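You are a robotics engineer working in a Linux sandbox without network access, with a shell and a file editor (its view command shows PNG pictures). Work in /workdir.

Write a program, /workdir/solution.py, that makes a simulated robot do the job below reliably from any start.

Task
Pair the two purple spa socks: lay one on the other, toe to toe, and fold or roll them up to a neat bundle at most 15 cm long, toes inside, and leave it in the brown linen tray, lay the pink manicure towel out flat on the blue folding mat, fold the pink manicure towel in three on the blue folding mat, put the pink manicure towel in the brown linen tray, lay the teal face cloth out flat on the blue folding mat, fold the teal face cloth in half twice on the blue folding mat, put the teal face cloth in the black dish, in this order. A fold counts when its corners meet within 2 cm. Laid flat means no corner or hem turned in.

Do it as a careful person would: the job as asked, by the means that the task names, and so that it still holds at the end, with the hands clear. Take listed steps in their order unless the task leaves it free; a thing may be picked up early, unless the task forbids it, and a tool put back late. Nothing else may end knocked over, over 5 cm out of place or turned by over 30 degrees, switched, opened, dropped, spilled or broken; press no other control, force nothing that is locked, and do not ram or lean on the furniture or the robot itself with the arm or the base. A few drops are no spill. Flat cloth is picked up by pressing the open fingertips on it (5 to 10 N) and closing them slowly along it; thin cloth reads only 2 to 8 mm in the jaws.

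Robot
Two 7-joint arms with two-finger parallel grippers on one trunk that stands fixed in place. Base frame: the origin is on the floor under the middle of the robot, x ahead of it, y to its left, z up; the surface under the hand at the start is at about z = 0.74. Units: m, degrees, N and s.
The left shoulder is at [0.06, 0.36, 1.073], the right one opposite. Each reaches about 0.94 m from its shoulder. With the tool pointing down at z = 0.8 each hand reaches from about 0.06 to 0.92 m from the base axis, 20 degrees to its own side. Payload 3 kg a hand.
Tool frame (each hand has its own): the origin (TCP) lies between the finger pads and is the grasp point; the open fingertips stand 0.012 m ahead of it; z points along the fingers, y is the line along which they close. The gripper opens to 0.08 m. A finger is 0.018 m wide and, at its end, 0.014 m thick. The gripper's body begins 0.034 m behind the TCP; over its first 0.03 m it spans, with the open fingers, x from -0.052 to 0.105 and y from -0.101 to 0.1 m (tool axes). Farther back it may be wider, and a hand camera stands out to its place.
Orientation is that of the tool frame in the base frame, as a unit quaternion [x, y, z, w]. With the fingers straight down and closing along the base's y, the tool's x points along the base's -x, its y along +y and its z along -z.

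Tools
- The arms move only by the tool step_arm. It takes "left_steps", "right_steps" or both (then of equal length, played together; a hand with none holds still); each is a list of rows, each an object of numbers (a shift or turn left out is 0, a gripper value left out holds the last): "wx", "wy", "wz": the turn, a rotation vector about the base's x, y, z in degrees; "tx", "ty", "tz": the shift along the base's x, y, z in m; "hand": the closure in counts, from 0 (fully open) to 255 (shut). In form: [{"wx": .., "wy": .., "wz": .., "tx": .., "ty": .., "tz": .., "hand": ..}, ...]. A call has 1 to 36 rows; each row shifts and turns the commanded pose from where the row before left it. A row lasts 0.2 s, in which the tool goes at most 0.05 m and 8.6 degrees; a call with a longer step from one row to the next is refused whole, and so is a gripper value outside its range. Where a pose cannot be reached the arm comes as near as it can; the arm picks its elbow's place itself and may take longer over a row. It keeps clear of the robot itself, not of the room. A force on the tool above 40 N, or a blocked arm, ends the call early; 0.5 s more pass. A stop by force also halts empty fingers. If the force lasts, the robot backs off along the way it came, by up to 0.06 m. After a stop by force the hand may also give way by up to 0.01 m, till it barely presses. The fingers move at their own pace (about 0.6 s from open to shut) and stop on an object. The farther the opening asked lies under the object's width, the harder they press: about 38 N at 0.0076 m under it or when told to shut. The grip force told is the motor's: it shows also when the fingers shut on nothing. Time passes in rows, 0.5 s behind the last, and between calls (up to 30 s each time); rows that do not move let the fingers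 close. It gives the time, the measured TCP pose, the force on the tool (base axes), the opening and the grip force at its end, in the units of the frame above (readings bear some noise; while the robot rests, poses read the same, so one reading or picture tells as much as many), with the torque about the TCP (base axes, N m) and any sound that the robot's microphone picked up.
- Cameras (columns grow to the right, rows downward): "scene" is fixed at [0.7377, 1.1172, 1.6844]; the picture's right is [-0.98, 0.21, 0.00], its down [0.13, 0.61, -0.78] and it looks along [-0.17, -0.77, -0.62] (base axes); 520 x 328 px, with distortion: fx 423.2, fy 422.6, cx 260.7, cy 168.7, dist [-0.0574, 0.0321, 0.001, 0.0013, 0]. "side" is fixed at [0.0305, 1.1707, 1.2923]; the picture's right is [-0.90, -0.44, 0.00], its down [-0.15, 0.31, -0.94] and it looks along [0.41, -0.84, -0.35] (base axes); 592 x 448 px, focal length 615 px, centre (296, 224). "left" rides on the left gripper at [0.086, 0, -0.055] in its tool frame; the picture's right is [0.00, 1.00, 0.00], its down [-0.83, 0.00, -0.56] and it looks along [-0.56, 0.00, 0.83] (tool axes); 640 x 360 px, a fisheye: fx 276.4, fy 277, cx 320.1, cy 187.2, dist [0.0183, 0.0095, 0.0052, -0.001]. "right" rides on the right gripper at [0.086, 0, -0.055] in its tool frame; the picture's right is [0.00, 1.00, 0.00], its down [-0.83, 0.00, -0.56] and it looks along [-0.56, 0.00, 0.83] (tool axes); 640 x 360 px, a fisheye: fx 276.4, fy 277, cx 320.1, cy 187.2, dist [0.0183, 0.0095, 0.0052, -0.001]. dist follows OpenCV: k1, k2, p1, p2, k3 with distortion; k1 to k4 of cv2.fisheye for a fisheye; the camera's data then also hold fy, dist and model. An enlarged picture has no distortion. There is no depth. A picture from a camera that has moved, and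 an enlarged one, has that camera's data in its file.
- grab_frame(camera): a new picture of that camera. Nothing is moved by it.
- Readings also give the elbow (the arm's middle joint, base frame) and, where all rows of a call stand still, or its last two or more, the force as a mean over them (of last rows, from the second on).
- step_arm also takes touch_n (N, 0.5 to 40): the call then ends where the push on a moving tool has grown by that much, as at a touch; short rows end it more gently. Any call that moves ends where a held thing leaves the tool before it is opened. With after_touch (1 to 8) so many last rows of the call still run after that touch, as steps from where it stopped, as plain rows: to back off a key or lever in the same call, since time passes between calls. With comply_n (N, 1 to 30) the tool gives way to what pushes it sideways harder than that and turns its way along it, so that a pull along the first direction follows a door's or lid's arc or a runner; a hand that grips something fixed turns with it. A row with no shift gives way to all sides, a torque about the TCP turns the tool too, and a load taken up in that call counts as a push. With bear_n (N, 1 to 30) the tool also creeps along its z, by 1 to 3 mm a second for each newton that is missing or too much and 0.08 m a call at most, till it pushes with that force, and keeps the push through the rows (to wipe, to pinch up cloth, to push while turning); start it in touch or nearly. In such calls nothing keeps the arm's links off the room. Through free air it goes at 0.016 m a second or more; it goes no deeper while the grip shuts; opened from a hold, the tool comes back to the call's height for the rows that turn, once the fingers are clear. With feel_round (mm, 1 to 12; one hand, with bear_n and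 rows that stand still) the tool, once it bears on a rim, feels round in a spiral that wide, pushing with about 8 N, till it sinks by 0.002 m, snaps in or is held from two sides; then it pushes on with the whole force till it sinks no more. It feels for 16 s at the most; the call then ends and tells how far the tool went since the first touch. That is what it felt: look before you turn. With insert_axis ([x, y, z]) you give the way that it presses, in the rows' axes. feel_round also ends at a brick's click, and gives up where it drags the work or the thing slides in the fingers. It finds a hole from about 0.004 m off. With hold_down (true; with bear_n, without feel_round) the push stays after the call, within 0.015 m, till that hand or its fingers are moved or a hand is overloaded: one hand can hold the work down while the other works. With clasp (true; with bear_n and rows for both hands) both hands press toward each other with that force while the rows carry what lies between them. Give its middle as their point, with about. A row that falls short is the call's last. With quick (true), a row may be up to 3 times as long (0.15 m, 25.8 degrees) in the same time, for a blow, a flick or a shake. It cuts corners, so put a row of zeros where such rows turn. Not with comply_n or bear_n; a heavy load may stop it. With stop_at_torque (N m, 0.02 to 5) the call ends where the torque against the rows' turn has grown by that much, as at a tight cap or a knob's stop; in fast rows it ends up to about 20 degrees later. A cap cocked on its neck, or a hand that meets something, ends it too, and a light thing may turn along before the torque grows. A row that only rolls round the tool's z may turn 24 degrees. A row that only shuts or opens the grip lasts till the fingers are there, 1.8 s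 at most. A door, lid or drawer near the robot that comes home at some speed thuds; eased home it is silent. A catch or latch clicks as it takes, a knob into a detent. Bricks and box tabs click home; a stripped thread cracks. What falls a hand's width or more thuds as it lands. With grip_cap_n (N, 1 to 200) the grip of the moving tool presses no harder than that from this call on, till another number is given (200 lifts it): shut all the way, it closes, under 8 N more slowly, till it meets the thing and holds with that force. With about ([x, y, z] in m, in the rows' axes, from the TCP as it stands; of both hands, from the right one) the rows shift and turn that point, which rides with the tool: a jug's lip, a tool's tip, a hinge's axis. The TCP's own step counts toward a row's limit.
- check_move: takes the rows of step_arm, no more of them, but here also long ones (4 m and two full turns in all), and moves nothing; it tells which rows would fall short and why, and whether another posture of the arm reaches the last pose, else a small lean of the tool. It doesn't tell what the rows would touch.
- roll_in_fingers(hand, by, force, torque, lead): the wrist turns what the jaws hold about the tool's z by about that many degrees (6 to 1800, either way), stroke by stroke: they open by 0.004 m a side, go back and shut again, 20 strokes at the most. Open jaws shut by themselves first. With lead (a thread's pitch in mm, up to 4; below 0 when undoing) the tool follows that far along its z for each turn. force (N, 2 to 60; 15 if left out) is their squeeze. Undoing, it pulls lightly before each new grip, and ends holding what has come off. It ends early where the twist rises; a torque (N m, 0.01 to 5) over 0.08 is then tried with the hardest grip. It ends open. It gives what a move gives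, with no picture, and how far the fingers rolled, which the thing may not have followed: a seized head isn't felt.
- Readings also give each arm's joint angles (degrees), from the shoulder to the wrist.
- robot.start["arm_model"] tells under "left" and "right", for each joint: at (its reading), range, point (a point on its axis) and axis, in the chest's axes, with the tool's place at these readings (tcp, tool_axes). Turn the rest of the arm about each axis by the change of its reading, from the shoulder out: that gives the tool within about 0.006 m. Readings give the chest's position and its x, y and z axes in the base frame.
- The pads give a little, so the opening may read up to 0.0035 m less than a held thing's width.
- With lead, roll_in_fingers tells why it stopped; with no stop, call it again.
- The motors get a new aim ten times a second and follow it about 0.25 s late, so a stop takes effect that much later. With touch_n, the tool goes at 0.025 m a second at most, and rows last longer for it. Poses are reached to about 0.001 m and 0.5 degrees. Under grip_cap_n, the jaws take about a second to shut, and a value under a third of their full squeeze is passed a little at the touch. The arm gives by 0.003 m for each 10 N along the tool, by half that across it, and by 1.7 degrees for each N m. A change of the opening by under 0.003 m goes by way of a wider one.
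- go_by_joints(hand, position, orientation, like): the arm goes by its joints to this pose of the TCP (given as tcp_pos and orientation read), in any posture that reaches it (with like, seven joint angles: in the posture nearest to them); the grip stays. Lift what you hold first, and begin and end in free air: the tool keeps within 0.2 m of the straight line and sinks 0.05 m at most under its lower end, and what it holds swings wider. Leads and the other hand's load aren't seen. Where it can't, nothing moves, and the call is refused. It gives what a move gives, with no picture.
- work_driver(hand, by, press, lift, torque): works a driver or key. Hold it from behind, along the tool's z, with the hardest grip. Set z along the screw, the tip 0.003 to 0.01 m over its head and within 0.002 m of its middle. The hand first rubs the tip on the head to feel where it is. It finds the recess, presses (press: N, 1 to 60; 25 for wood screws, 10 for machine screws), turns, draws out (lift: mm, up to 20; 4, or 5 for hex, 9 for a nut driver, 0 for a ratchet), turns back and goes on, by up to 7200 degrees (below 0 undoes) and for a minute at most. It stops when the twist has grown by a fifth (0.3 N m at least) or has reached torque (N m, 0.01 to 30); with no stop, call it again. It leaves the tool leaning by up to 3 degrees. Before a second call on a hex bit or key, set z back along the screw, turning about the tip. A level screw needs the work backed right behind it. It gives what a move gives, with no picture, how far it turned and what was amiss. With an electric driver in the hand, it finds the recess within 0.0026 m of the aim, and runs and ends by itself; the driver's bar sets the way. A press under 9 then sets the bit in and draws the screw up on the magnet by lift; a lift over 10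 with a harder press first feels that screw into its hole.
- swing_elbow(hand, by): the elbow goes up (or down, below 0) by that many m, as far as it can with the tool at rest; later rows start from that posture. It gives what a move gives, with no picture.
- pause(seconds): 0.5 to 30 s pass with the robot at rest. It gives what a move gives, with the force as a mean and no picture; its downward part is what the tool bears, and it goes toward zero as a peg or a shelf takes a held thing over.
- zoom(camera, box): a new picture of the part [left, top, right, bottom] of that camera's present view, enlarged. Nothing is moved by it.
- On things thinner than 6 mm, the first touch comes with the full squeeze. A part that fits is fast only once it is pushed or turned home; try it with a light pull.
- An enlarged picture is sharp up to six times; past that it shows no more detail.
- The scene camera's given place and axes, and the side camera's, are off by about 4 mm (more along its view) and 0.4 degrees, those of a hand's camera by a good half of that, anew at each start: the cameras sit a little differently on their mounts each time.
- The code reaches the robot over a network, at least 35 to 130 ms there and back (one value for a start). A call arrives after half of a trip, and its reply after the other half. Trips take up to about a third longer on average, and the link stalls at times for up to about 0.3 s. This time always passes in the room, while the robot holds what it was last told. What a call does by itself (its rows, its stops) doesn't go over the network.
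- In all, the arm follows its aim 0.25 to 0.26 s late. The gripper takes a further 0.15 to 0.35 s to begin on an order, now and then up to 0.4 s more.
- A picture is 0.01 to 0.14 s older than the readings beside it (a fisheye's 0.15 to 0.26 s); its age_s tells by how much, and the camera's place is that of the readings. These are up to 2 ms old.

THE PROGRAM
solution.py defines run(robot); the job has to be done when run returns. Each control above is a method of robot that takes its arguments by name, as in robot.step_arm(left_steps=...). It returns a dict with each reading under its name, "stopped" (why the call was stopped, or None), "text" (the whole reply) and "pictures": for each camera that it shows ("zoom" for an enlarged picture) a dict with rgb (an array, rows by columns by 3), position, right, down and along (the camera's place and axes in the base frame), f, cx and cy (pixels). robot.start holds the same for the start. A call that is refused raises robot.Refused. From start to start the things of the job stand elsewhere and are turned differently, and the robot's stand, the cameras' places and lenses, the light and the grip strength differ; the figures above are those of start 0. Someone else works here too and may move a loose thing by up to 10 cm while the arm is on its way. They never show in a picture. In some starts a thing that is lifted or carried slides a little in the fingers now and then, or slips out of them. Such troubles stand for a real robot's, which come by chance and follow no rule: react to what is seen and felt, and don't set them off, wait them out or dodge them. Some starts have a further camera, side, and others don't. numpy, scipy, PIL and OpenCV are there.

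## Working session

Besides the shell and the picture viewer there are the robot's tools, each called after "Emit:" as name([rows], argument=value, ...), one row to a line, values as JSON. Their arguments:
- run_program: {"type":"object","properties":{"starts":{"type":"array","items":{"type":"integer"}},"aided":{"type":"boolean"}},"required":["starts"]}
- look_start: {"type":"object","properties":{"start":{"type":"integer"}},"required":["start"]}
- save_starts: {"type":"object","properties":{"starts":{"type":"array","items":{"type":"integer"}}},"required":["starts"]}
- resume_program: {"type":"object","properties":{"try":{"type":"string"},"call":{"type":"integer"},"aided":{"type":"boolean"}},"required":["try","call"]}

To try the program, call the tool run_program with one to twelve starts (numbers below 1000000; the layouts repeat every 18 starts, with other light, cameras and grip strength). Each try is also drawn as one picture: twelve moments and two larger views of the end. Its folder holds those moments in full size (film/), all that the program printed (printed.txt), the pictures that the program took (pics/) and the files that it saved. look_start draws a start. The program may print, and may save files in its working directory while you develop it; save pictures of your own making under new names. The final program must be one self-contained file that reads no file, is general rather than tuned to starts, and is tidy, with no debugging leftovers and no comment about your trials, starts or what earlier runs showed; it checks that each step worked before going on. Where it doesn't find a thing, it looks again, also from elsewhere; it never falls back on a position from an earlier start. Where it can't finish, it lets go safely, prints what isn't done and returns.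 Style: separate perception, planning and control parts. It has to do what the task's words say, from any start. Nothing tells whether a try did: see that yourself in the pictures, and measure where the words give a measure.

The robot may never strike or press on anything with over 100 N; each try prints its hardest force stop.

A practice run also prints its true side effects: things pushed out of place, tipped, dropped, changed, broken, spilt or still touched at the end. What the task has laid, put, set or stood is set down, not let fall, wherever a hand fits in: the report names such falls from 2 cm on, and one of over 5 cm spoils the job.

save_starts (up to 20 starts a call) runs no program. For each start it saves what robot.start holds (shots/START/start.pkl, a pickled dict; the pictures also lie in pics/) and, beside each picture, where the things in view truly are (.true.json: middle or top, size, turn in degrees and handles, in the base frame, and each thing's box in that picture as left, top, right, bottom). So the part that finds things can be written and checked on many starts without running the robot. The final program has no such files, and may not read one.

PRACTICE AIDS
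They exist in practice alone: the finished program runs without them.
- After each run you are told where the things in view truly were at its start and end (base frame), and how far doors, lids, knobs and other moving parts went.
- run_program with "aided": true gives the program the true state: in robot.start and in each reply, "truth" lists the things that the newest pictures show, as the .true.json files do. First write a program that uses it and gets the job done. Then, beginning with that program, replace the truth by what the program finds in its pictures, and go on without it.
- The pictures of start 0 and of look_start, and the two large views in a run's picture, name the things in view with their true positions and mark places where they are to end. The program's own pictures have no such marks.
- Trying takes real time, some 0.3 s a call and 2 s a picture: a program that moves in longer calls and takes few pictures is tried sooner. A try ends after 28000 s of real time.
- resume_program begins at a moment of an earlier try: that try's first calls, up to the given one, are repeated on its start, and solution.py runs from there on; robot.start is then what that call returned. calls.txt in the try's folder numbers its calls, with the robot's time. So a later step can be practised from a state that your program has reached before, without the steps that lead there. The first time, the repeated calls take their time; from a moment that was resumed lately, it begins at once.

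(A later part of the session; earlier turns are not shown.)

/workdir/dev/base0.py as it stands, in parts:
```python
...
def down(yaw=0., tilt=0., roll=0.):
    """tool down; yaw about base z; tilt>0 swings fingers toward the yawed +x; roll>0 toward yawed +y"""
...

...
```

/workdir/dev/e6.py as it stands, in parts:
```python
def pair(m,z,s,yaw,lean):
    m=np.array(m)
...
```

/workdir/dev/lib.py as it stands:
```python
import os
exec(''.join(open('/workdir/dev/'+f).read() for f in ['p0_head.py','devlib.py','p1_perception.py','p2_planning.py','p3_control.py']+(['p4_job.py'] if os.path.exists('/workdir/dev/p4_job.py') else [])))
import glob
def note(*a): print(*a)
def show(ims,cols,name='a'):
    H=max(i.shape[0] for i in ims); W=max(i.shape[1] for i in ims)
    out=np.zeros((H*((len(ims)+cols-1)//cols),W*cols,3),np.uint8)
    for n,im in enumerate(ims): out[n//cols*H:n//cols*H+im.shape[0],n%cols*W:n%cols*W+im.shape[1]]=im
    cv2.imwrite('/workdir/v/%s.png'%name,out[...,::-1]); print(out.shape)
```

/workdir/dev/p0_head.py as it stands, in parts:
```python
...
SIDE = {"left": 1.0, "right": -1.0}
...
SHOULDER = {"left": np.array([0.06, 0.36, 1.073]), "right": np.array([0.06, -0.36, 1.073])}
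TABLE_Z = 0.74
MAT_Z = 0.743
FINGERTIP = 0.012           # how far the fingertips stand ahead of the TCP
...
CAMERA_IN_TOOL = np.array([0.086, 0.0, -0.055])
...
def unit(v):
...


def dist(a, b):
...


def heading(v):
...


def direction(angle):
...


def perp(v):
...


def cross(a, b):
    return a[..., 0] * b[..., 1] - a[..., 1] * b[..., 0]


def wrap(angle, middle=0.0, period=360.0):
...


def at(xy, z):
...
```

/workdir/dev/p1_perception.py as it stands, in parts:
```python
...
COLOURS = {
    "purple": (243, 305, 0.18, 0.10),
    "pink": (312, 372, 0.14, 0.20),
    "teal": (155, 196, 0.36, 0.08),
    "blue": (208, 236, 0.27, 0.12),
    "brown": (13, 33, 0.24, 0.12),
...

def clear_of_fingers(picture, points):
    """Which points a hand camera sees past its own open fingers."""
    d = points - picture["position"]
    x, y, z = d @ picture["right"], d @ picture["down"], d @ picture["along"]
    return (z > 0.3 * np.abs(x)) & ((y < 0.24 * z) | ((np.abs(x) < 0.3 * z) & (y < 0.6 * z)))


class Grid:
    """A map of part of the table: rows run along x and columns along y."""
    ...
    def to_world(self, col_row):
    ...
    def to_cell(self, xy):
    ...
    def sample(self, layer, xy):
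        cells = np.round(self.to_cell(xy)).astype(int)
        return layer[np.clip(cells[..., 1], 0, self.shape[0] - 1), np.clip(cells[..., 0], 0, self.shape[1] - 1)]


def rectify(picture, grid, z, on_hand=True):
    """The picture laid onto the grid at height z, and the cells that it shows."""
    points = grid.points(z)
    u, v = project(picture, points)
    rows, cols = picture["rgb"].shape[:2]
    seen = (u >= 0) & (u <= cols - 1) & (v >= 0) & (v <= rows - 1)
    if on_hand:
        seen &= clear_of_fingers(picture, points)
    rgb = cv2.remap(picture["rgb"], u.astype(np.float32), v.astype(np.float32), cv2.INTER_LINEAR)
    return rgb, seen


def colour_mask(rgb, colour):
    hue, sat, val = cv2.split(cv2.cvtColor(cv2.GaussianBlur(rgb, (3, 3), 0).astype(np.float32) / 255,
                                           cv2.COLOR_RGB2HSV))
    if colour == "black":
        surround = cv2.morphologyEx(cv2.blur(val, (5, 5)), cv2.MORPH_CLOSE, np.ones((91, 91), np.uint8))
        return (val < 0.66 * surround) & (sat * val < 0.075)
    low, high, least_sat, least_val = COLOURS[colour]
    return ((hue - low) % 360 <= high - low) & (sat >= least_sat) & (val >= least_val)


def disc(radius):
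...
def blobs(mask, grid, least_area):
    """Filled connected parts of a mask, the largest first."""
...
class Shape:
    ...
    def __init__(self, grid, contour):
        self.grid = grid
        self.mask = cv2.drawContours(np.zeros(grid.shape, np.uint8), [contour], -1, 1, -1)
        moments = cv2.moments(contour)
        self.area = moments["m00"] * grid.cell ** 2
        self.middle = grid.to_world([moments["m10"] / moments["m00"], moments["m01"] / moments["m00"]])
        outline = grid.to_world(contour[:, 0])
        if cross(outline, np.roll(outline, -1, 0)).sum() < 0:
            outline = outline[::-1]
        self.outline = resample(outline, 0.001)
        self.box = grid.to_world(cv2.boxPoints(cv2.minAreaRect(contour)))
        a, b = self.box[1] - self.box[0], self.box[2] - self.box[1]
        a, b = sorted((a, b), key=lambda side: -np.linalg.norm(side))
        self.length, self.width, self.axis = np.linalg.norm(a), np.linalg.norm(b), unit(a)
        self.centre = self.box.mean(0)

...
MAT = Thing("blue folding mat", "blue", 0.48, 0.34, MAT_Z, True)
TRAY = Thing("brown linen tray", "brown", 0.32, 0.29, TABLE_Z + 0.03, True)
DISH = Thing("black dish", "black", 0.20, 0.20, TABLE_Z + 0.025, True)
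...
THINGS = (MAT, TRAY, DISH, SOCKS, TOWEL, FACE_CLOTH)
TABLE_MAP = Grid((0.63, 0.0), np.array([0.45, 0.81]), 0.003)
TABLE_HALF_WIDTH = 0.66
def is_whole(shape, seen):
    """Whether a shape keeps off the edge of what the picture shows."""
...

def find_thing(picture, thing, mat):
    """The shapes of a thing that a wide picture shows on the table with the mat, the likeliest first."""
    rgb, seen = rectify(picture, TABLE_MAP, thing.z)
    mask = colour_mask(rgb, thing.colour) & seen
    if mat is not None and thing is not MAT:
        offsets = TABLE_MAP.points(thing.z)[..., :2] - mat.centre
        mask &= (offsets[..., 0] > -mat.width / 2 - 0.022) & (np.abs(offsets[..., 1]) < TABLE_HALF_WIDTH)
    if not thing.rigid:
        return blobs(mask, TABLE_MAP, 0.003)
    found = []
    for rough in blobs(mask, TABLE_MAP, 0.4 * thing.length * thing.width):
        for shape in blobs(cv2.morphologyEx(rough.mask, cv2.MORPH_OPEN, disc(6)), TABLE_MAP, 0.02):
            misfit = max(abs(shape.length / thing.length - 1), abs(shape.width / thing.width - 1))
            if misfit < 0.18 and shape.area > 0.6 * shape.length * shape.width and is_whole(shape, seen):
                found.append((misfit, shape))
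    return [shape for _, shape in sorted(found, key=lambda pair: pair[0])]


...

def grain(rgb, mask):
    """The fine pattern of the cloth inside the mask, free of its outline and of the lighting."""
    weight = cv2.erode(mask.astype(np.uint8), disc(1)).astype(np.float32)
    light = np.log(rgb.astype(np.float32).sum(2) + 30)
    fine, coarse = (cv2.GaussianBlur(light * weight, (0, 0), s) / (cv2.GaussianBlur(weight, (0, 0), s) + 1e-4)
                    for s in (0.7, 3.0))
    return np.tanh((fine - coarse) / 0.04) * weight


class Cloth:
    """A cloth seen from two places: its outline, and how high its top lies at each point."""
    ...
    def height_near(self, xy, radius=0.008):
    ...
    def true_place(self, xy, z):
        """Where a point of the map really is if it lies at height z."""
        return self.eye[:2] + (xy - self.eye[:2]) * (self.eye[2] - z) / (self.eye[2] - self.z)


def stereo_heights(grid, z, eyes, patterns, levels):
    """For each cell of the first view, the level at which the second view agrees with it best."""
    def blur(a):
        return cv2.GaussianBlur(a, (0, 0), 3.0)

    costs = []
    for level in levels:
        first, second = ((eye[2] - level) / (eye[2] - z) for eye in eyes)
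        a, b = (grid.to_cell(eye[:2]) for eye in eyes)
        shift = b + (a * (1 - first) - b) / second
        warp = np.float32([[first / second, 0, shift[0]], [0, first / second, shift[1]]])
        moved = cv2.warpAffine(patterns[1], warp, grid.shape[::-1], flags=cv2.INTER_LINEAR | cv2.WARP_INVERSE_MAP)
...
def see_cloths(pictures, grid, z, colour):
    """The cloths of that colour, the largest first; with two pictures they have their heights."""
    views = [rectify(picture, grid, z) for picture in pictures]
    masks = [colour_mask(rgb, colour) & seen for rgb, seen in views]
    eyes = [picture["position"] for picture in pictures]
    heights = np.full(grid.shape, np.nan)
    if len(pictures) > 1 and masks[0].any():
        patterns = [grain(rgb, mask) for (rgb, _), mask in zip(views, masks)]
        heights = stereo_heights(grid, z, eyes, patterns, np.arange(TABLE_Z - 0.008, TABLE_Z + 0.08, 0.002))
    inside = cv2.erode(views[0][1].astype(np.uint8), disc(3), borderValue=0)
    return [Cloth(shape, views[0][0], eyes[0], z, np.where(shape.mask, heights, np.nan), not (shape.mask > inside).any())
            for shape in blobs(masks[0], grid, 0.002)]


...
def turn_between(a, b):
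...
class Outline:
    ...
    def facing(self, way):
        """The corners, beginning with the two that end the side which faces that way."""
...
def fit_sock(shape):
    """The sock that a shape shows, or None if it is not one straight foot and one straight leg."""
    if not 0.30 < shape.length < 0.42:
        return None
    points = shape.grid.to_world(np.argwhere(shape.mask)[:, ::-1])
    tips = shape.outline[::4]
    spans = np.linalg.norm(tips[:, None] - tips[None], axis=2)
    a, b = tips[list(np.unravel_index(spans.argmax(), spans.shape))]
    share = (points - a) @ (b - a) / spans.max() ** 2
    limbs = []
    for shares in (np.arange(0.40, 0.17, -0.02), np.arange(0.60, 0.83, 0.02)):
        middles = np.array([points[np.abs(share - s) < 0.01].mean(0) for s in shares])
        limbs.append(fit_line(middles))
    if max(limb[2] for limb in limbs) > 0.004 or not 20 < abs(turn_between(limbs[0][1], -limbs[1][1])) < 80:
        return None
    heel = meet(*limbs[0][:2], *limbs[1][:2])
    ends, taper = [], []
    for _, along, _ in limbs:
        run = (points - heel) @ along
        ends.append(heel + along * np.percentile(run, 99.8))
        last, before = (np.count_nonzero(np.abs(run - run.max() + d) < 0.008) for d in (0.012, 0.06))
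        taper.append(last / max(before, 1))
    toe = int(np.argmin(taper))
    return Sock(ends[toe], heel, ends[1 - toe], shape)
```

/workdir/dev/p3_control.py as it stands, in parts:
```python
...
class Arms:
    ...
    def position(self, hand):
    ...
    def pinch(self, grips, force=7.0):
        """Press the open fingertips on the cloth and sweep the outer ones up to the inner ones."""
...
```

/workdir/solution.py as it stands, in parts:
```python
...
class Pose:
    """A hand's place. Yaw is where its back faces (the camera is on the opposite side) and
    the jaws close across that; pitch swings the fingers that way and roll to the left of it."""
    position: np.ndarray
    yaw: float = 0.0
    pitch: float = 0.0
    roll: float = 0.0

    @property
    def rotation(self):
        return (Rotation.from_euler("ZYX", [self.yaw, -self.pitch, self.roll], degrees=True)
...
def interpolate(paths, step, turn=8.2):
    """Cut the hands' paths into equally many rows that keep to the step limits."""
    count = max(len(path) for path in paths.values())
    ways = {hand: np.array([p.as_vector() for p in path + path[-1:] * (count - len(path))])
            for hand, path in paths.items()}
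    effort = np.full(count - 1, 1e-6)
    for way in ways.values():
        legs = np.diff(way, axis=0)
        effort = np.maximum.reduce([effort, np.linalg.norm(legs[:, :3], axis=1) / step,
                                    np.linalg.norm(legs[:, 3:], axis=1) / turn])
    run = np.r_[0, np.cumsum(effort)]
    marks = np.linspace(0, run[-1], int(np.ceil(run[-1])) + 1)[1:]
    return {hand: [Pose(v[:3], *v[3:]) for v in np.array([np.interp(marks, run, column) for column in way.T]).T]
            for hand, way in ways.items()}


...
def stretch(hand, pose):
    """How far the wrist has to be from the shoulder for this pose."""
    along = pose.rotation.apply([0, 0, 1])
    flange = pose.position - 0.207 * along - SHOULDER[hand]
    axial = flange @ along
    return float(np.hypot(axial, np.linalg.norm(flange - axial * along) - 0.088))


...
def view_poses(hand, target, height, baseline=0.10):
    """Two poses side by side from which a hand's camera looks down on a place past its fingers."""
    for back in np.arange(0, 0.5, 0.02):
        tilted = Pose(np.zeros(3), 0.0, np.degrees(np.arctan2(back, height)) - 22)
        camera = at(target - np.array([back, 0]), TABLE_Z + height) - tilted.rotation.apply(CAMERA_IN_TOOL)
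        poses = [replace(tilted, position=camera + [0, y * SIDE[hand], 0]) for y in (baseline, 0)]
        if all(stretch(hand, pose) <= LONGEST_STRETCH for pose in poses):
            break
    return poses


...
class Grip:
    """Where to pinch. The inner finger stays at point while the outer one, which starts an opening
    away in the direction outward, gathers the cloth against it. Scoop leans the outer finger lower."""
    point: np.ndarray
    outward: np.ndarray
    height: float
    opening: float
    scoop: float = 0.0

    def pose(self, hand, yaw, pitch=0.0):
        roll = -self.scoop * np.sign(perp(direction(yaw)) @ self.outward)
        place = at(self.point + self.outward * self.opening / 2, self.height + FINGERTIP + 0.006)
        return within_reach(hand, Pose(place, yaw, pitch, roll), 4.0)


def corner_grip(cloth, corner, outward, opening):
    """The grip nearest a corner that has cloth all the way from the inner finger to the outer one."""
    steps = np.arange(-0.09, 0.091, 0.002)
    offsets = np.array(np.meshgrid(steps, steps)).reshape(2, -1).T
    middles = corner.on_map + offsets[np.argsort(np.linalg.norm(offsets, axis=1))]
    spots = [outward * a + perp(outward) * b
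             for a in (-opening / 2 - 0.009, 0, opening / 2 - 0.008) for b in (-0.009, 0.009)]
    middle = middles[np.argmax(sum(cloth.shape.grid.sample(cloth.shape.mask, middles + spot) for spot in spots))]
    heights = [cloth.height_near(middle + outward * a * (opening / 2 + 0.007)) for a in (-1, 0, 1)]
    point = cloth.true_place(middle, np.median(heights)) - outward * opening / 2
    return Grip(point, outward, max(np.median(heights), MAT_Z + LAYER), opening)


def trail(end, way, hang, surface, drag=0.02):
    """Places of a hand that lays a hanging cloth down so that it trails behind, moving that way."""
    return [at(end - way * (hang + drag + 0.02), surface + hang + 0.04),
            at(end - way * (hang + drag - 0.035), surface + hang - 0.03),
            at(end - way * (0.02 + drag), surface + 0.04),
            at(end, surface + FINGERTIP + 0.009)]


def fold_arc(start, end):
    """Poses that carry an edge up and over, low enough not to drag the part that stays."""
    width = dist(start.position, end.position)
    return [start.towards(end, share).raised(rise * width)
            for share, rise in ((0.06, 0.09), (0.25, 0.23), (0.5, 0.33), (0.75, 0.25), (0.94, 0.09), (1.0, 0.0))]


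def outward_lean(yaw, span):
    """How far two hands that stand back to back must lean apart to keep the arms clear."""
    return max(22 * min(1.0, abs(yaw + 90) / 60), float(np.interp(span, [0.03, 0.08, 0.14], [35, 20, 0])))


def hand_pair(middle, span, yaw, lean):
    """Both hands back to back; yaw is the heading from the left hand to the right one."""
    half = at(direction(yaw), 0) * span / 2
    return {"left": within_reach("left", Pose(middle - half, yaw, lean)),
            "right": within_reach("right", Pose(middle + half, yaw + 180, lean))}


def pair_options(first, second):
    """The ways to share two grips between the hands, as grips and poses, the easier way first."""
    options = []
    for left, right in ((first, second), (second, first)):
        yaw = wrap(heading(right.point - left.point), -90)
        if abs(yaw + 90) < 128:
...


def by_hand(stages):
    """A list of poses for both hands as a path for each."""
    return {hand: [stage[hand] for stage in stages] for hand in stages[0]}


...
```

View /workdir/v/a.png

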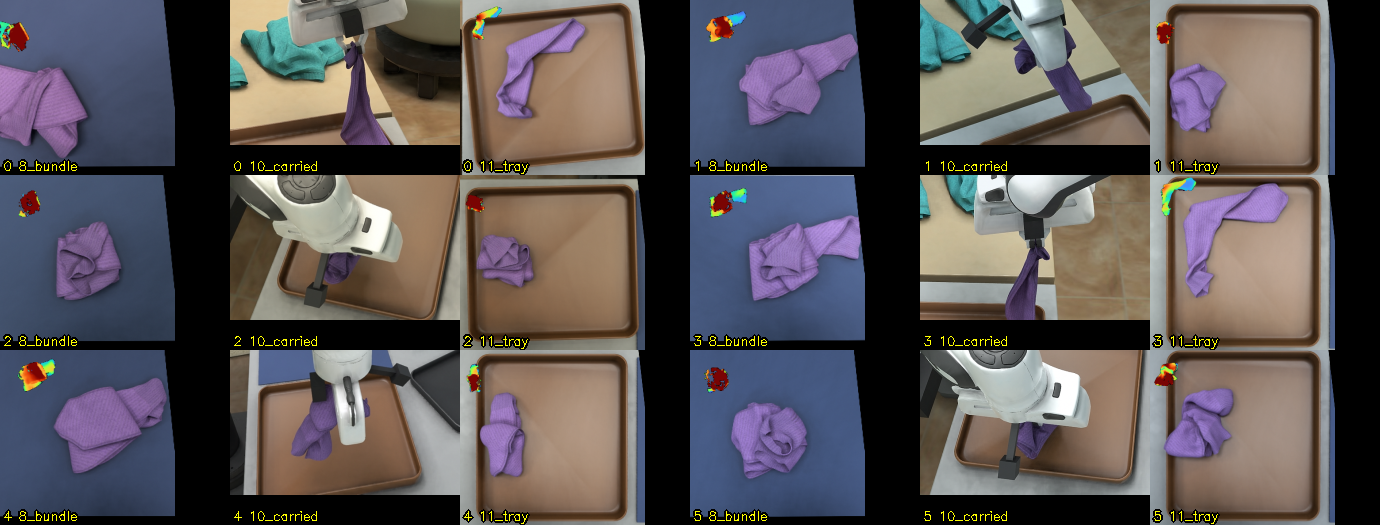

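```bash
cd /workdir/dev && python3 - <<'E'
s=open('p1_perception.py').read()
s=s.replace('''def clear_of_fingers(picture, points):
    """Which points a hand camera sees past its own open fingers."""
    d = points - picture["position"]
    x, y, z = d @ picture["right"], d @ picture["down"], d @ picture["along"]
    return (z > 0.3 * np.abs(x)) & ((y < 0.24 * z) | ((np.abs(x) < 0.3 * z) & (y < 0.6 * z)))
''','''def clear_of_fingers(picture, points, wide_open):
    """Which points a hand's camera sees above its fingers, and between them if they are wide open."""
    d = points - picture["position"]
    x, y, z = d @ picture["right"], d @ picture["down"], d @ picture["along"]
    return (z > 0.3 * np.abs(x)) & ((y < 0.24 * z) | (wide_open & (np.abs(x) < 0.3 * z) & (y < 0.6 * z)))
''')
s=s.replace('''def rectify(picture, grid, z, on_hand=True):''','''def rectify(picture, grid, z, wide_open=True):''')
s=s.replace('''    seen = (u >= 0) & (u <= cols - 1) & (v >= 0) & (v <= rows - 1)
    if on_hand:
        seen &= clear_of_fingers(picture, points)
''','''    seen = (u >= 0) & (u <= cols - 1) & (v >= 0) & (v <= rows - 1) & clear_of_fingers(picture, points, wide_open)
''')
s=s.replace('def colour_mask(rgb, colour):','def colour_mask(rgb, colour, darkest=0.55):')
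s=s.replace('val < 0.66 * surround','val < darkest * surround')
s=s.replace('''        self.length, self.width, self.axis = np.linalg.norm(a), np.linalg.norm(b), unit(a)
''','''        self.length, self.width, self.axis = np.linalg.norm(a) + grid.cell, np.linalg.norm(b) + grid.cell, unit(a)
''')
a=s.index('def find_thing'); b=s.index('def grain')
s=s[:a]+'''def on_table(grid, mat):
    """The cells of a grid that lie on the table with the mat."""
    if mat is None:
        return np.ones(grid.shape, bool)
    offsets = grid.points(0)[..., :2] - mat.centre
    return (offsets[..., 0] > -mat.width / 2 - 0.022) & (np.abs(offsets[..., 1]) < TABLE_HALF_WIDTH)


def find_thing(picture, thing, mat):
    """The shapes of a thing in a wide picture, the likeliest first."""
    rgb, seen = rectify(picture, TABLE_MAP, thing.z)
    allowed = seen & on_table(TABLE_MAP, None if thing is MAT else mat)
    if not thing.rigid:
        return blobs(colour_mask(rgb, thing.colour) & allowed, TABLE_MAP, 0.003)
    found = []
    for darkest in (0.45, 0.55, 0.66) if thing.colour == "black" else (None,):
        for rough in blobs(colour_mask(rgb, thing.colour, darkest) & allowed, TABLE_MAP, 0.02):
            for shape in blobs(cv2.morphologyEx(rough.mask, cv2.MORPH_OPEN, disc(6)), TABLE_MAP, 0.02):
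                misfit = max(abs(shape.length / thing.length - 1), abs(shape.width / thing.width - 1))
                if misfit < 0.2 and shape.area > 0.6 * shape.length * shape.width and is_whole(shape, seen):
                    found.append((misfit, shape))
    return [shape for _, shape in sorted(found, key=lambda pair: pair[0])]


def displacement(picture, thing, points, mat):
    """How far a thing has moved from the points that it took up, by a picture that shows part of it."""
    grid, most = Grid(points.mean(0), 0.36, 0.003), 40
    rgb, seen = rectify(picture, grid, thing.z, wide_open=False)
    for other in THINGS:
        if other is not thing and not other.rigid:
            seen &= ~colour_mask(rgb, other.colour)
    evidence = np.where(colour_mask(rgb, thing.colour), 1, -1) * (seen & on_table(grid, mat))
    eye = picture["position"]
    shown = eye[:2] + (points[:, :2] - eye[:2]) * (eye[2] - thing.z) / np.maximum(eye[2] - points[:, 2:], 0.02)
    expected = cv2.morphologyEx(grid.mark(shown), cv2.MORPH_CLOSE, disc(3))
    fits = cv2.matchTemplate(np.pad(evidence, most).astype(np.float32), expected.astype(np.float32), cv2.TM_CCORR)
    shifts = (np.moveaxis(np.indices(fits.shape), 0, -1) - most) * grid.cell
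    gains = (fits - fits[most, most]) * grid.cell ** 2 - 0.01 * np.linalg.norm(shifts, axis=2)
    best = np.unravel_index(gains.argmax(), gains.shape)
    note("displacement", thing.colour, shifts[best], "gain %.1f" % (gains[best] * 1e4))  # DEV
    return shifts[best] if gains[best] > 0.012 * thing.width else np.zeros(2)


def camera_offset(pictures, grid):
    """By how much a hand's camera stands lower than it is said to, told by the mat seen from two places."""
    middles = []
    for picture in pictures:
        rgb = rectify(picture, grid, MAT_Z)[0].astype(float)
        third = len(rgb) // 3
        slope = np.diff((rgb[third:-third, :, 2] - rgb[third:-third, :, 0]).mean(0))
        edges = [np.maximum(sign * slope - 0.3 * (sign * slope).max(), 0) for sign in (1, -1)]
        first, last = (np.average(np.arange(len(slope)), weights=edge + 1e-9) * grid.cell for edge in edges)
        if abs(last - first - MAT.length) > 0.1 * MAT.length:
            return 0.0
        middles.append((first + last) / 2)
    first, second = (picture["position"] for picture in pictures)
    parallax = (middles[1] - middles[0]) / (first[1] - second[1])
    return float(np.clip(parallax * (first[2] - MAT_Z), -0.015, 0.015))


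'''+s[b:]
s=s.replace('''        return layer[np.clip(cells[..., 1], 0, self.shape[0] - 1), np.clip(cells[..., 0], 0, self.shape[1] - 1)]
''','''        return layer[np.clip(cells[..., 1], 0, self.shape[0] - 1), np.clip(cells[..., 0], 0, self.shape[1] - 1)]

    def mark(self, xy):
        """A mask of the cells in which these points lie."""
        cols, rows = np.round(self.to_cell(xy)).astype(int).T
        inside = (rows >= 0) & (rows < self.shape[0]) & (cols >= 0) & (cols < self.shape[1])
        mask = np.zeros(self.shape, np.uint8)
        mask[rows[inside], cols[inside]] = 1
        return mask
''')
s=s.replace('''        return self.eye[:2] + (xy - self.eye[:2]) * (self.eye[2] - z) / (self.eye[2] - self.z)
''','''        return self.eye[:2] + (xy - self.eye[:2]) * (self.eye[2] - z) / (self.eye[2] - self.z)

    def level(self, percent):
        """The height under which that share of the cloth's top lies."""
        known = self.heights[np.isfinite(self.heights)]
        return float(np.percentile(known, percent)) if known.size else self.z

    @property
    def surface(self):
        """The points of the cloth's top, in space."""
        heights = np.nan_to_num(self.heights, nan=self.level(50)).astype(np.float32)
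        heights = cv2.medianBlur(heights, 5)[self.shape.mask > 0][:, None]
        return np.c_[self.true_place(self.shape.points, heights), heights]
''')
s=s.replace('''    inside = cv2.erode(views[0][1].astype(np.uint8), disc(3), borderValue=0)
    return [Cloth(shape, views[0][0], eyes[0], z, np.where(shape.mask, heights, np.nan), not (shape.mask > inside).any())
''','''    return [Cloth(shape, views[0][0], eyes[0], z, np.where(shape.mask, heights, np.nan), is_whole(shape, views[0][1]))
''')
s=s.replace('''    points = shape.grid.to_world(np.argwhere(shape.mask)[:, ::-1])
    tips''','''    points = shape.points
    tips''')
s+='''

def part_beside(shapes, base):
    """The largest part of these shapes that lies beside the sock base, or None."""
    grid = shapes[0].grid
    covered = cv2.dilate(grid.mark(base.shape.points), disc(5))
    parts = blobs(sum(shape.mask for shape in shapes) > covered, grid, 0.0004)
    return parts[0] if parts else None


def covers(shapes, base):
    """Whether the shapes still take up the place of the sock base."""
    return shapes[0].grid.sample(sum(shape.mask for shape in shapes), base.shape.points).mean() > 0.9


def loose_end(shape, away_from):
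    """The tip of a shape that lies farthest from a point, and the way it points."""
    points = shape.points
    gaps = np.linalg.norm(points - points[np.argmax(np.linalg.norm(points - away_from, axis=1))], axis=1)
    near, far = (points[np.abs(gaps - min(gap, share * gaps.max())) < 0.01].mean(0) for gap, share in ((0.05, 0.4), (0.09, 0.9)))
    outward = unit(near - far)
    return near + outward * ((points[gaps < 0.07] - near) @ outward).max(), outward
'''
open('p1_perception.py','w').write(s)
E
cat > t8.py <<'E'
from lib import *
import json
for n in range(12):
    d='/workdir/runs/009_start%d'%n
    P=pickle.load(open(d+'/d001_survey.pkl','rb')); mat=find_thing(P[0],MAT,None)[0]; tray=find_thing(P[1],TRAY,mat)[0]; dish=find_thing(P[3],DISH,mat)[0]
    print('---',n,round(dish.length,3),round(dish.width,3))
    last=None
    for f in sorted(glob.glob(d+'/d0*.pkl'))[1:]:
        o=pickle.load(open(f,'rb')); tag=f.split('/')[-1][5:-4]
        if tag in COLOURS: last=(tag,see_cloths(o[0],Grid(o[1],np.array(o[2]),0.001),o[3],tag))
        elif tag.startswith('hover'):
            th=[t for t in THINGS if t.colour==last[0]][0]; pts=np.vstack([c.surface for c in last[1]])
            print(tag,end=' '); displacement(o,th,pts,mat)
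            if n in(0,6,7):
                for sh in ([0.04,0,0],[0,0.04,0],[-0.06,-0.06,0]): print('    shifted',sh,end=' '); displacement(o,th,pts-sh,mat)
        elif tag.startswith('over'):
            for th,sh in ((TRAY,tray),(DISH,dish)):
                if dist(o['position'][:2],sh.centre)<0.22: print(tag,o['position'],end=' '); displacement(o,th,np.c_[sh.points,np.full(len(sh.points),th.z)],mat)
for d in sorted(glob.glob('/workdir/runs/011_start*'))[:5]:
    out=[]
    for f in sorted(glob.glob(d+'/d*.pkl')):
        if not ('pink' in f or 'teal' in f): continue
        p,m,h,z=pickle.load(open(f,'rb'))
        if h[1]<0.26: continue
        g=Grid(m,np.array(h),0.001); c=see_cloths(p,g,z,f[-8:-4])[0]
        if c.shape.area<0.06: continue
        out.append('%.1f/%.1f'%(1e3*camera_offset(p,g),1e3*(np.nanpercentile(c.heights,25)-MAT_Z)))
    print(d[-8:],out[:7])
E
python3 t8.py > /tmp/o.txt 2>&1; grep -v "\[0. 0.\] gain 0.0" /tmp/o.txt | awk '!/gain [01]\.[0-9]$/ || /shifted/' | cut -c1-130 | head -120; grep -c hover /tmp/o.txt
```

```text
--- 0 0.201 0.201
hover_sock displacement purple [0.003 0.   ] gain 7.6
    shifted [0.04, 0, 0] displacement purple [0.045 0.   ] gain 170.3
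    shifted [0, 0.04, 0] displacement purple [0.006 0.039] gain 252.6
    shifted [-0.06, -0.06, 0] displacement purple [-0.054 -0.06 ] gain 265.3
hover_sock displacement purple [0.003 0.   ] gain 5.3
    shifted [0.04, 0, 0] displacement purple [0.042 0.   ] gain 113.9
    shifted [0, 0.04, 0] displacement purple [0.003 0.039] gain 164.9
    shifted [-0.06, -0.06, 0] displacement purple [-0.057 -0.06 ] gain 287.3
hover_fold displacement purple [-0.009  0.006] gain 37.2
    shifted [0.04, 0, 0] displacement purple [0.036 0.006] gain 202.0
    shifted [0, 0.04, 0] displacement purple [-0.009  0.048] gain 83.7
    shifted [-0.06, -0.06, 0] displacement purple [-0.078 -0.066] gain 370.9
hover_fold displacement purple [-0.009  0.003] gain 20.6
    shifted [0.04, 0, 0] displacement purple [0.036 0.009] gain 162.7
    shifted [0, 0.04, 0] displacement purple [-0.009  0.051] gain 92.3
    shifted [-0.06, -0.06, 0] displacement purple [-0.081 -0.069] gain 298.2
hover_carry displacement purple [-0.006 -0.015] gain 30.8
    shifted [0.04, 0, 0] displacement purple [ 0.042 -0.015] gain 135.3
    shifted [0, 0.04, 0] displacement purple [-0.006  0.033] gain 46.3
    shifted [-0.06, -0.06, 0] displacement purple [-0.081 -0.096] gain 147.5
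--- 1 0.201 0.199
hover_sock displacement purple [0.003 0.003] gain 18.4
hover_sock displacement purple [0.003 0.003] gain 11.6
hover_fold displacement purple [0.009 0.006] gain 38.5
hover_fold displacement purple [0.003 0.003] gain 7.3
overtray [ 0.5323 -0.533   1.0063] displacement brown [ 0.    -0.003] gain 12.4
--- 2 0.198 0.198
hover_sock displacement purple [-0.003  0.003] gain 6.2
hover_sock displacement purple [0.    0.003] gain 4.9
hover_fold displacement purple [0.    0.003] gain 4.7
hover_fold displacement purple [-0.003  0.003] gain 2.2
hover_carry displacement purple [-0.009 -0.003] gain 4.3
overtray [ 0.4391 -0.5658  0.9237] displacement brown [-0.003  0.   ] gain 2.6
--- 3 0.2 0.198
hover_sock displacement purple [-0.003  0.   ] gain 5.1
hover_sock displacement purple [-0.003  0.   ] gain 3.5
hover_fold displacement purple [-0.003  0.003] gain 2.2
hover_fold displacement purple [-0.012  0.006] gain 21.6
hover_carry displacement purple [-0.003 -0.003] gain 6.6
overtray [ 0.316  -0.7157  1.0273] displacement brown [ 0.    -0.006] gain 17.9
--- 4 0.199 0.199
hover_sock displacement purple [0.    0.003] gain 10.3
hover_sock displacement purple [0.003 0.003] gain 8.8
--- 5 0.199 0.199
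hover_sock displacement purple [-0.006  0.   ] gain 11.4
hover_sock displacement purple [-0.006  0.   ] gain 4.4
hover_fold displacement purple [-0.006  0.   ] gain 16.1
hover_fold displacement purple [-0.006  0.003] gain 7.8
hover_carry displacement purple [-0.012 -0.003] gain 20.5
overtray [ 0.41   -0.6166  0.9294] displacement brown [ 0.006 -0.009] gain 32.5
--- 6 0.204 0.202
--- 7 0.203 0.203
--- 8 0.2 0.199
--- 9 0.202 0.201
--- 10 0.199 0.198
--- 11 0.201 0.2
1_start0 ['0.0/13.2', '0.0/9.3', '0.0/9.8', '0.0/9.2', '0.0/9.4', '0.0/10.5', '0.0/10.0']
1_start1 ['0.0/2.8', '0.0/3.7', '0.0/3.0', '0.0/4.1', '0.0/2.9', '7.2/2.9']
_start12 ['0.0/6.5', '0.0/5.1', '0.0/3.1', '0.0/4.8', '0.0/4.5', '0.0/3.4']
_start13 ['0.0/3.3', '0.0/2.8', '0.0/1.3', '0.0/3.5', '15.0/1.3']
_start16 ['0.0/6.2', '0.0/6.3', '0.0/6.5', '0.0/6.2', '0.0/6.4', '0.0/4.9', '0.0/6.3']
30
```

```bash
cd /workdir/dev && python3 - <<'E'
s=open('p1_perception.py').read()
a=s.index('def camera_offset'); b=s.index('def grain')
s=s[:a]+'''def camera_offset(pictures, grid):
    """By how much a hand's camera stands lower than it is said to, told by the ends of the mat
    as seen from two places."""
    middles = []
    for picture in pictures:
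        rgb = rectify(picture, grid, MAT_Z)[0].astype(float)
        third = len(rgb) // 3
        slope = np.diff((rgb[third:-third, :, 2] - rgb[third:-third, :, 0]).mean(0))
        across = (np.arange(len(slope)) - len(slope) / 2) * grid.cell
        ends = [np.where(np.abs(across + sign * MAT.length / 2) < 0.02, sign * slope, 0) for sign in (1, -1)]
        if min(end.max() for end in ends) < 3:
            return 0.0
        middles.append(np.mean([np.average(across, weights=np.maximum(end - 0.3 * end.max(), 0)) for end in ends]))
    first, second = (picture["position"] for picture in pictures)
    parallax = (middles[1] - middles[0]) / (first[1] - second[1])
    return float(np.clip(parallax * (first[2] - MAT_Z), -0.015, 0.015))


'''+s[b:]
s=s.replace('''    gains = (fits - fits[most, most]) * grid.cell ** 2 - 0.01 * np.linalg.norm(shifts, axis=2)
    best = np.unravel_index(gains.argmax(), gains.shape)
    note("displacement", thing.colour, shifts[best], "gain %.1f" % (gains[best] * 1e4))  # DEV
    return shifts[best] if gains[best] > 0.012 * thing.width else np.zeros(2)
''','''    gains = (fits - fits[most, most]) * grid.cell ** 2 - 0.02 * np.linalg.norm(shifts, axis=2)
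    best = np.unravel_index(gains.argmax(), gains.shape)
    if thing.rigid or np.linalg.norm(shifts[best]) > 0.015: note("displacement", thing.colour, shifts[best], "gain %.1f" % (gains[best] * 1e4))  # DEV
    return shifts[best] if gains[best] > 0.002 and np.linalg.norm(shifts[best]) > 0.025 else np.zeros(2)
''')
open('p1_perception.py','w').write(s)
E
python3 t8.py 2>&1 | tail -5
cat > p2_planning.py <<'E'
# ======================================================================== planning

ROW_TIME = 0.2
LONGEST_STRETCH = 0.695
SHORTEST_STRETCH = 0.255
TRAVEL_Z = 0.87             # the hands pass over everything on the table at this height
LAYER = 0.0035              # one thickness of cloth
FLOOR_Z = TABLE_Z + 0.004   # the inside of the tray and of the dish
YAW_MIDDLE = {"left": -75.0, "right": 75.0}     # the middle of each wrist's range


@dataclass(frozen=True, eq=False)
class Pose:
    """A hand's place. Yaw is where its back faces (the camera is on the opposite side) and
    the jaws close across that; pitch swings the fingers that way and roll to the left of it."""
    position: np.ndarray
    yaw: float = 0.0
    pitch: float = 0.0
    roll: float = 0.0

    @property
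    def rotation(self):
        return (Rotation.from_euler("ZYX", [self.yaw, -self.pitch, self.roll], degrees=True)
                * Rotation.from_quat([0, 1, 0, 0]))

    @staticmethod
    def of(position, rotation, hand):
        yaw, pitch, roll = (rotation * Rotation.from_quat([0, 1, 0, 0])).as_euler("ZYX", degrees=True)
        return Pose(position, wrap(yaw, YAW_MIDDLE[hand]), -pitch, roll)

    @property
    def xy(self):
        return self.position[:2]

    def shifted(self, by):
        return replace(self, position=self.position + by)

    def raised(self, by):
        return self.shifted([0, 0, by])

    def at_height(self, z):
        return replace(self, position=at(self.position, z))

    def moved_to(self, xy, z=None):
        return replace(self, position=at(xy, self.position[2] if z is None else z))

    def rolled(self, way, by):
        """The pose with the fingers swung along the jaws' line, to the side that lies that way."""
        return replace(self, roll=self.roll + by * np.sign(perp(direction(self.yaw)) @ way))

    def as_vector(self):
        return np.r_[self.position, self.yaw, self.pitch, self.roll]

    def towards(self, other, share):
        v = self.as_vector() + share * (other.as_vector() - self.as_vector())
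        return Pose(v[:3], *v[3:])


def interpolate(paths, step, turn=8.2):
    """Cut the hands' paths into equally many rows that keep to the step limits."""
    count = max(len(path) for path in paths.values())
    ways = {hand: np.array([p.as_vector() for p in path + path[-1:] * (count - len(path))])
            for hand, path in paths.items()}
    effort = np.full(count - 1, 1e-6)
    for way in ways.values():
        legs = np.diff(way, axis=0)
        effort = np.maximum.reduce([effort, np.linalg.norm(legs[:, :3], axis=1) / step,
                                    np.linalg.norm(legs[:, 3:], axis=1) / turn])
    run = np.r_[0, np.cumsum(effort)]
    marks = np.linspace(0, run[-1], int(np.ceil(run[-1])) + 1)[1:]
    return {hand: [Pose(v[:3], *v[3:]) for v in np.array([np.interp(marks, run, column) for column in way.T]).T]
            for hand, way in ways.items()}


def rest_pose(hand):
    return Pose(np.array([0.42, 0.46 * SIDE[hand], 1.08]), -30 * SIDE[hand])


def stretch(hand, pose):
    """How far the wrist has to be from the shoulder for this pose."""
    along = pose.rotation.apply([0, 0, 1])
    flange = pose.position - 0.207 * along - SHOULDER[hand]
    axial = flange @ along
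    return float(np.hypot(axial, np.linalg.norm(flange - axial * along) - 0.088))


def within_reach(hand, pose, low_roll=14.0):
    """The pose, with the fingers leaning away from the shoulder or towards it as far as it takes to
    reach it. Near the table they roll by low_roll at most."""
    away = direction(heading(pose.position - SHOULDER[hand]) - pose.yaw)
    if stretch(hand, pose) < SHORTEST_STRETCH:
        away = -away
    most_roll = max(abs(pose.roll), np.interp(pose.position[2], [0.78, TRAVEL_Z], [low_roll, 30]))
    for lean in np.arange(0, 36, 1.5):
        leaning = replace(pose, pitch=pose.pitch + max(lean * away[0], -6),
                          roll=float(np.clip(pose.roll + lean * away[1], -most_roll, most_roll)))
        if SHORTEST_STRETCH <= stretch(hand, leaning) <= LONGEST_STRETCH:
            break
    return leaning


def can_reach(hand, pose):
    return 0.215 < stretch(hand, pose) < LONGEST_STRETCH + 0.005


def hover(poses, height=0.06):
    return {hand: within_reach(hand, pose.raised(height)) for hand, pose in poses.items()}


def view_poses(hand, target, height, baseline=0.10):
    """Two poses side by side from which a hand's camera looks down on a place past its fingers."""
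    for back in np.arange(0, 0.5, 0.02):
        tilted = Pose(np.zeros(3), 0.0, np.degrees(np.arctan2(back, height)) - 22)
        camera = at(target - X * back, TABLE_Z + height) - tilted.rotation.apply(CAMERA_IN_TOOL)
        poses = [replace(tilted, position=camera + [0, y * SIDE[hand], 0]) for y in (baseline, 0)]
        if all(stretch(hand, pose) <= LONGEST_STRETCH for pose in poses):
            break
    return poses


def nearer_hand(xy):
    return "left" if xy[1] > 0 else "right"


def yaw_for_closing(hand, closing, turn=0.0):
    """The yaw at which the jaws close along a direction, with room for the wrist to turn by that much."""
    return wrap(heading(closing) + 90, (0.8 if abs(turn) > 60 else 0.5) * YAW_MIDDLE[hand] - turn / 2, 180)


@dataclass(frozen=True, eq=False)
class Grip:
    """Where to pinch. The inner finger stays at point while the outer one, which starts an opening
    away in the direction outward, gathers the cloth against it. Scoop leans the outer finger lower."""
    point: np.ndarray
    outward: np.ndarray
    height: float
    opening: float
    scoop: float = 0.0

    @staticmethod
    def at_edge(edge, outward, height, opening, scoop=3.0):
        """The grip whose outer finger comes down just outside a point of an edge."""
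        return Grip(edge - outward * (opening - 0.005), outward, height, opening, scoop)

    def pose(self, hand, yaw, pitch=0.0):
        place = at(self.point + self.outward * self.opening / 2, self.height + FINGERTIP + 0.006)
        return within_reach(hand, Pose(place, yaw, pitch).rolled(-self.outward, self.scoop), 4.0)

    def pose_for(self, hand, turn=0.0):
        return self.pose(hand, yaw_for_closing(hand, self.outward, turn))


def corner_grip(cloth, corner, outward, opening):
    """The grip nearest a corner that has cloth all the way from the inner finger to the outer one."""
    steps = np.arange(-0.09, 0.091, 0.002)
    offsets = np.array(np.meshgrid(steps, steps)).reshape(2, -1).T
    middles = corner.on_map + offsets[np.argsort(np.linalg.norm(offsets, axis=1))]
    spots = [outward * a + perp(outward) * b
             for a in (-opening / 2 - 0.009, 0, opening / 2 - 0.008) for b in (-0.009, 0.009)]
    middle = middles[np.argmax(sum(cloth.shape.grid.sample(cloth.shape.mask, middles + spot) for spot in spots))]
    heights = [cloth.height_near(middle + outward * a * (opening / 2 + 0.007)) for a in (-1, 0, 1)]
    point = cloth.true_place(middle, np.median(heights)) - outward * opening / 2
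    return Grip(point, outward, max(np.median(heights), MAT_Z + LAYER), opening)


def trail(end, way, hang, surface, drag=0.03):
    """Places of a hand that lays a hanging cloth down so that it trails behind, moving that way."""
    return [at(end - way * (hang + drag + 0.02), surface + hang + 0.04),
            at(end - way * (hang + drag - 0.035), surface + hang - 0.03),
            at(end - way * (0.03 + drag), surface + 0.052),
            at(end, surface + FINGERTIP + 0.028)]


def fold_arc(hand, start, end):
    """Poses that carry an edge up and over, low enough not to drag the part that stays."""
    width = dist(start.position, end.position)
    return [within_reach(hand, start.towards(end, share).raised(rise * width), 6.0)
            for share, rise in ((0.06, 0.09), (0.25, 0.23), (0.5, 0.33), (0.75, 0.25), (0.94, 0.09), (1.0, 0.0))]


def outward_lean(yaw, span):
    """How far two hands that stand back to back must lean apart to keep the arms clear."""
    return max(22 * min(1.0, abs(wrap(yaw + 90, 0, 180)) / 60), float(np.interp(span, [0.03, 0.08, 0.14], [35, 20, 0])))


def hand_pair(middle, span, yaw, way=X, roll=0.0):
    """Both hands back to back; yaw is the heading from the left hand to the right one."""
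    half, lean = at(direction(yaw), 0) * span / 2, outward_lean(yaw, span)
    return {"left": within_reach("left", Pose(middle - half, yaw, lean).rolled(way, roll)),
            "right": within_reach("right", Pose(middle + half, yaw + 180, lean).rolled(way, roll))}


def pair_options(first, second):
    """The ways to share two grips between the hands, as grips and poses, the easier way first."""
    options = []
    for left, right in ((first, second), (second, first)):
        yaw = wrap(heading(right.point - left.point), -90)
        lean = outward_lean(yaw, dist(left.point, right.point))
        poses = {"left": left.pose("left", yaw, lean), "right": right.pose("right", yaw + 180, lean)}
        if abs(yaw + 90) < 128 and all(can_reach(hand, pose) for hand, pose in poses.items()):
            effort = max(abs(stretch(hand, Pose(p.position, p.yaw, lean)) - 0.45) for hand, p in poses.items())
            options.append((effort + abs(yaw + 90) / 300, {"left": left, "right": right}, poses))
    return [option[1:] for option in sorted(options, key=lambda option: option[0])]


def by_hand(stages):
    """A list of poses for both hands as a path for each."""
    return {hand: [stage[hand] for stage in stages] for hand in stages[0]}


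def sock_swing(hand, start, end, anchor, bulge):
    """Poses that lift one end of a sock while the other stays at anchor, swing it out towards bulge so
    that the heel comes down on that side, and lay it at end."""
    lift, length = 0.22, dist(start.xy, anchor)
    slack = min(0.99, (length - lift + 0.025) / length)
    stops = ((start, slack, lift, 0.3, 0), (end, slack, lift, 1, 0.096), (end, 0.84, 0.08, 1, 0.12), (end, 0.96, 0.035, 1, 0.042))
    return [within_reach(hand, start.towards(end, turned).moved_to(anchor + (over.xy - anchor) * share + bulge * out,
                                                                   TABLE_Z + FINGERTIP + height))
            for over, share, height, turned, out in stops] + [end]


def rate_hems(shape, corners, linen):
    """Pairs of corners with the chance that they lie on one hem."""
    cells = shape.points[::50]
    rated = []
    for i, a in enumerate(corners):
        for b in corners[:i]:
            span = b.point - a.point
            length = np.linalg.norm(span)
            if not 0.115 < length < linen.length + 0.02:
                continue
            aim_a, aim_b = (np.exp(-(min(abs(turn_between(edge, towards)) for edge in corner.edges) / 16) ** 2)
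                            for corner, towards in ((a, span), (b, -span)))
            both = a.likeness * b.likeness * (0.4 + 0.3 * aim_a + 0.3 * aim_b)
            one = max(a.likeness * aim_a, b.likeness * aim_b) * min(1.0, length / linen.width) ** 2
            straight = aim_a * aim_b * min(1.0, length / linen.width) ** 2
            one_sided = np.clip(abs(np.mean(cross(span, cells - a.on_map) > 0) - 0.5) / 0.3 - 0.5, 0.05, 1)
            rated.append(((both + 0.22 * one + 0.03 * straight) * one_sided, a, b))
    return rated


def place_on_mat(mat, linen):
    """Where to lay a cloth: well on the mat, and as far from either shoulder as that allows."""
    slack = np.array([mat.width - linen.width, mat.length - linen.length]) / 2 - 0.027
    return mat.centre + np.clip(np.array([0.55, 0.0]) - mat.centre, -slack, slack)


def laying_options(linen, place, middle, yaw, span, side, bite):
    """Ways for two hands that hold a hem to lay the cloth out at place, the best first: the direction
    in which they move, the stages that swing them round, and those that lay it down."""
    by_short_hem = linen.length > linen.width > span
    size = linen.length if by_short_hem else linen.width
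    hang = size - bite + 0.008
    across = sorted((-180, 0), key=lambda goal: abs(goal - yaw))
    goals = across + [-90] if by_short_hem else [-90] + across * (linen.length == linen.width)
    for goal in goals:
        way = perp(direction(goal)) * side
        stops = trail(place + way * (hang - size / 2 - 0.008), way, hang, MAT_Z, 0.02)
        swing = [hand_pair(middle + (stops[0] - middle) * share, span - 0.006, yaw + (goal - yaw) * share)
                 for share in (0.2, 0.4, 0.6, 0.8, 1.0)]
        laying = [hand_pair(stop, span - 0.003, goal, way, roll) for stop, roll in zip(stops[1:], (0, 0, 18))]
        yield way, swing, laying


@dataclass(frozen=True, eq=False)
class Fold:
    """The side that faces way is laid over that share of the cloth, plus extra. A skew turns the flap,
    to make up for the inner layer that the next fold pushes out."""
    way: np.ndarray
    share: float
    extra: float
    layers: int
    hands: int
    skew: float = 0.0

    def moves(self, outline):
        """Each grip, with the place to which its point goes."""
        a, b, c, d = outline.facing(self.way)
        inset = unit(b - a) * 0.016
        lanes = [(a + inset, d + inset), (b - inset, c - inset)] if self.hands == 2 else [((a + b) / 2, (c + d) / 2)]
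        moves = []
        for edge, opposite in lanes:
            grip = Grip.at_edge(edge, unit(a + b - c - d), MAT_Z + LAYER + 0.0115 * (self.layers - 1), 0.05 + 0.005 * self.layers)
            target = edge + unit(opposite - edge) * (dist(edge, opposite) * self.share + self.extra - dist(edge, grip.point))
            moves.append((grip, outline.middle + turned(target - outline.middle, self.skew)))
        return moves


TOWEL_FOLDS = (Fold(Y, 2 / 3, -0.005, 1, 2), Fold(-Y, 1.0, 0.0, 1, 2))
FACE_CLOTH_FOLDS = (Fold(Y, 1.0, 0.0, 1, 2, -4.0), Fold(X, 1.0, 0.0, 2, 1))


def towing_path(start, outward, stops, height):
    """Poses that tow a cloth by its raised end through some places, the hand turning as the cloth does."""
    tail, poses = start.xy - outward * 0.14, []
    for before, after in zip([start.xy] + stops, stops):
        for place in np.linspace(before, after, int(dist(before, after) / 0.04) + 2)[1:]:
            tail = place + unit(tail - place) * 0.14
            poses.append(Pose(at(place, height), start.yaw + turn_between(outward, place - tail)))
    return poses


E
python3 - <<'E'
s=open('/workdir/dev/p0_head.py').read()
s=s.replace('''TABLE_Z = 0.74
''','''X, Y = np.array([1.0, 0.0]), np.array([0.0, 1.0])
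TABLE_Z = 0.74
''')
s=s.replace('''def cross(a, b):''','''def turned(v, angle):
    return v * np.cos(np.radians(angle)) + perp(v) * np.sin(np.radians(angle))


def cross(a, b):''')
open('/workdir/dev/p0_head.py','w').write(s)
s=open('/workdir/dev/p2_planning.py').read()
s=s.replace('''start.towards(end, turned).moved_to''','''start.towards(end, done).moved_to''').replace('for over, share, height, turned, out in stops','for over, share, height, done, out in stops')
open('/workdir/dev/p2_planning.py','w').write(s)
E
```

```text
1_start0 ['7.5/13.2', '4.5/9.3', '5.1/9.8', '4.2/9.2', '4.7/9.4', '5.7/10.5', '5.4/10.0']
1_start1 ['-2.3/2.8', '-1.2/3.7', '-2.3/3.0', '-0.9/4.1', '-2.0/2.9', '-2.0/2.9']
_start12 ['1.4/6.5', '0.4/5.1', '-1.8/3.1', '0.4/4.8', '-0.2/4.5', '-1.0/3.4']
_start13 ['-0.9/3.3', '-2.0/2.8', '-3.7/1.3', '-1.0/3.5', '-3.1/1.3']
_start16 ['0.9/6.2', '0.0/6.3', '2.2/6.5', '1.6/6.2', '1.8/6.4', '-0.1/4.9', '1.6/6.3']
```

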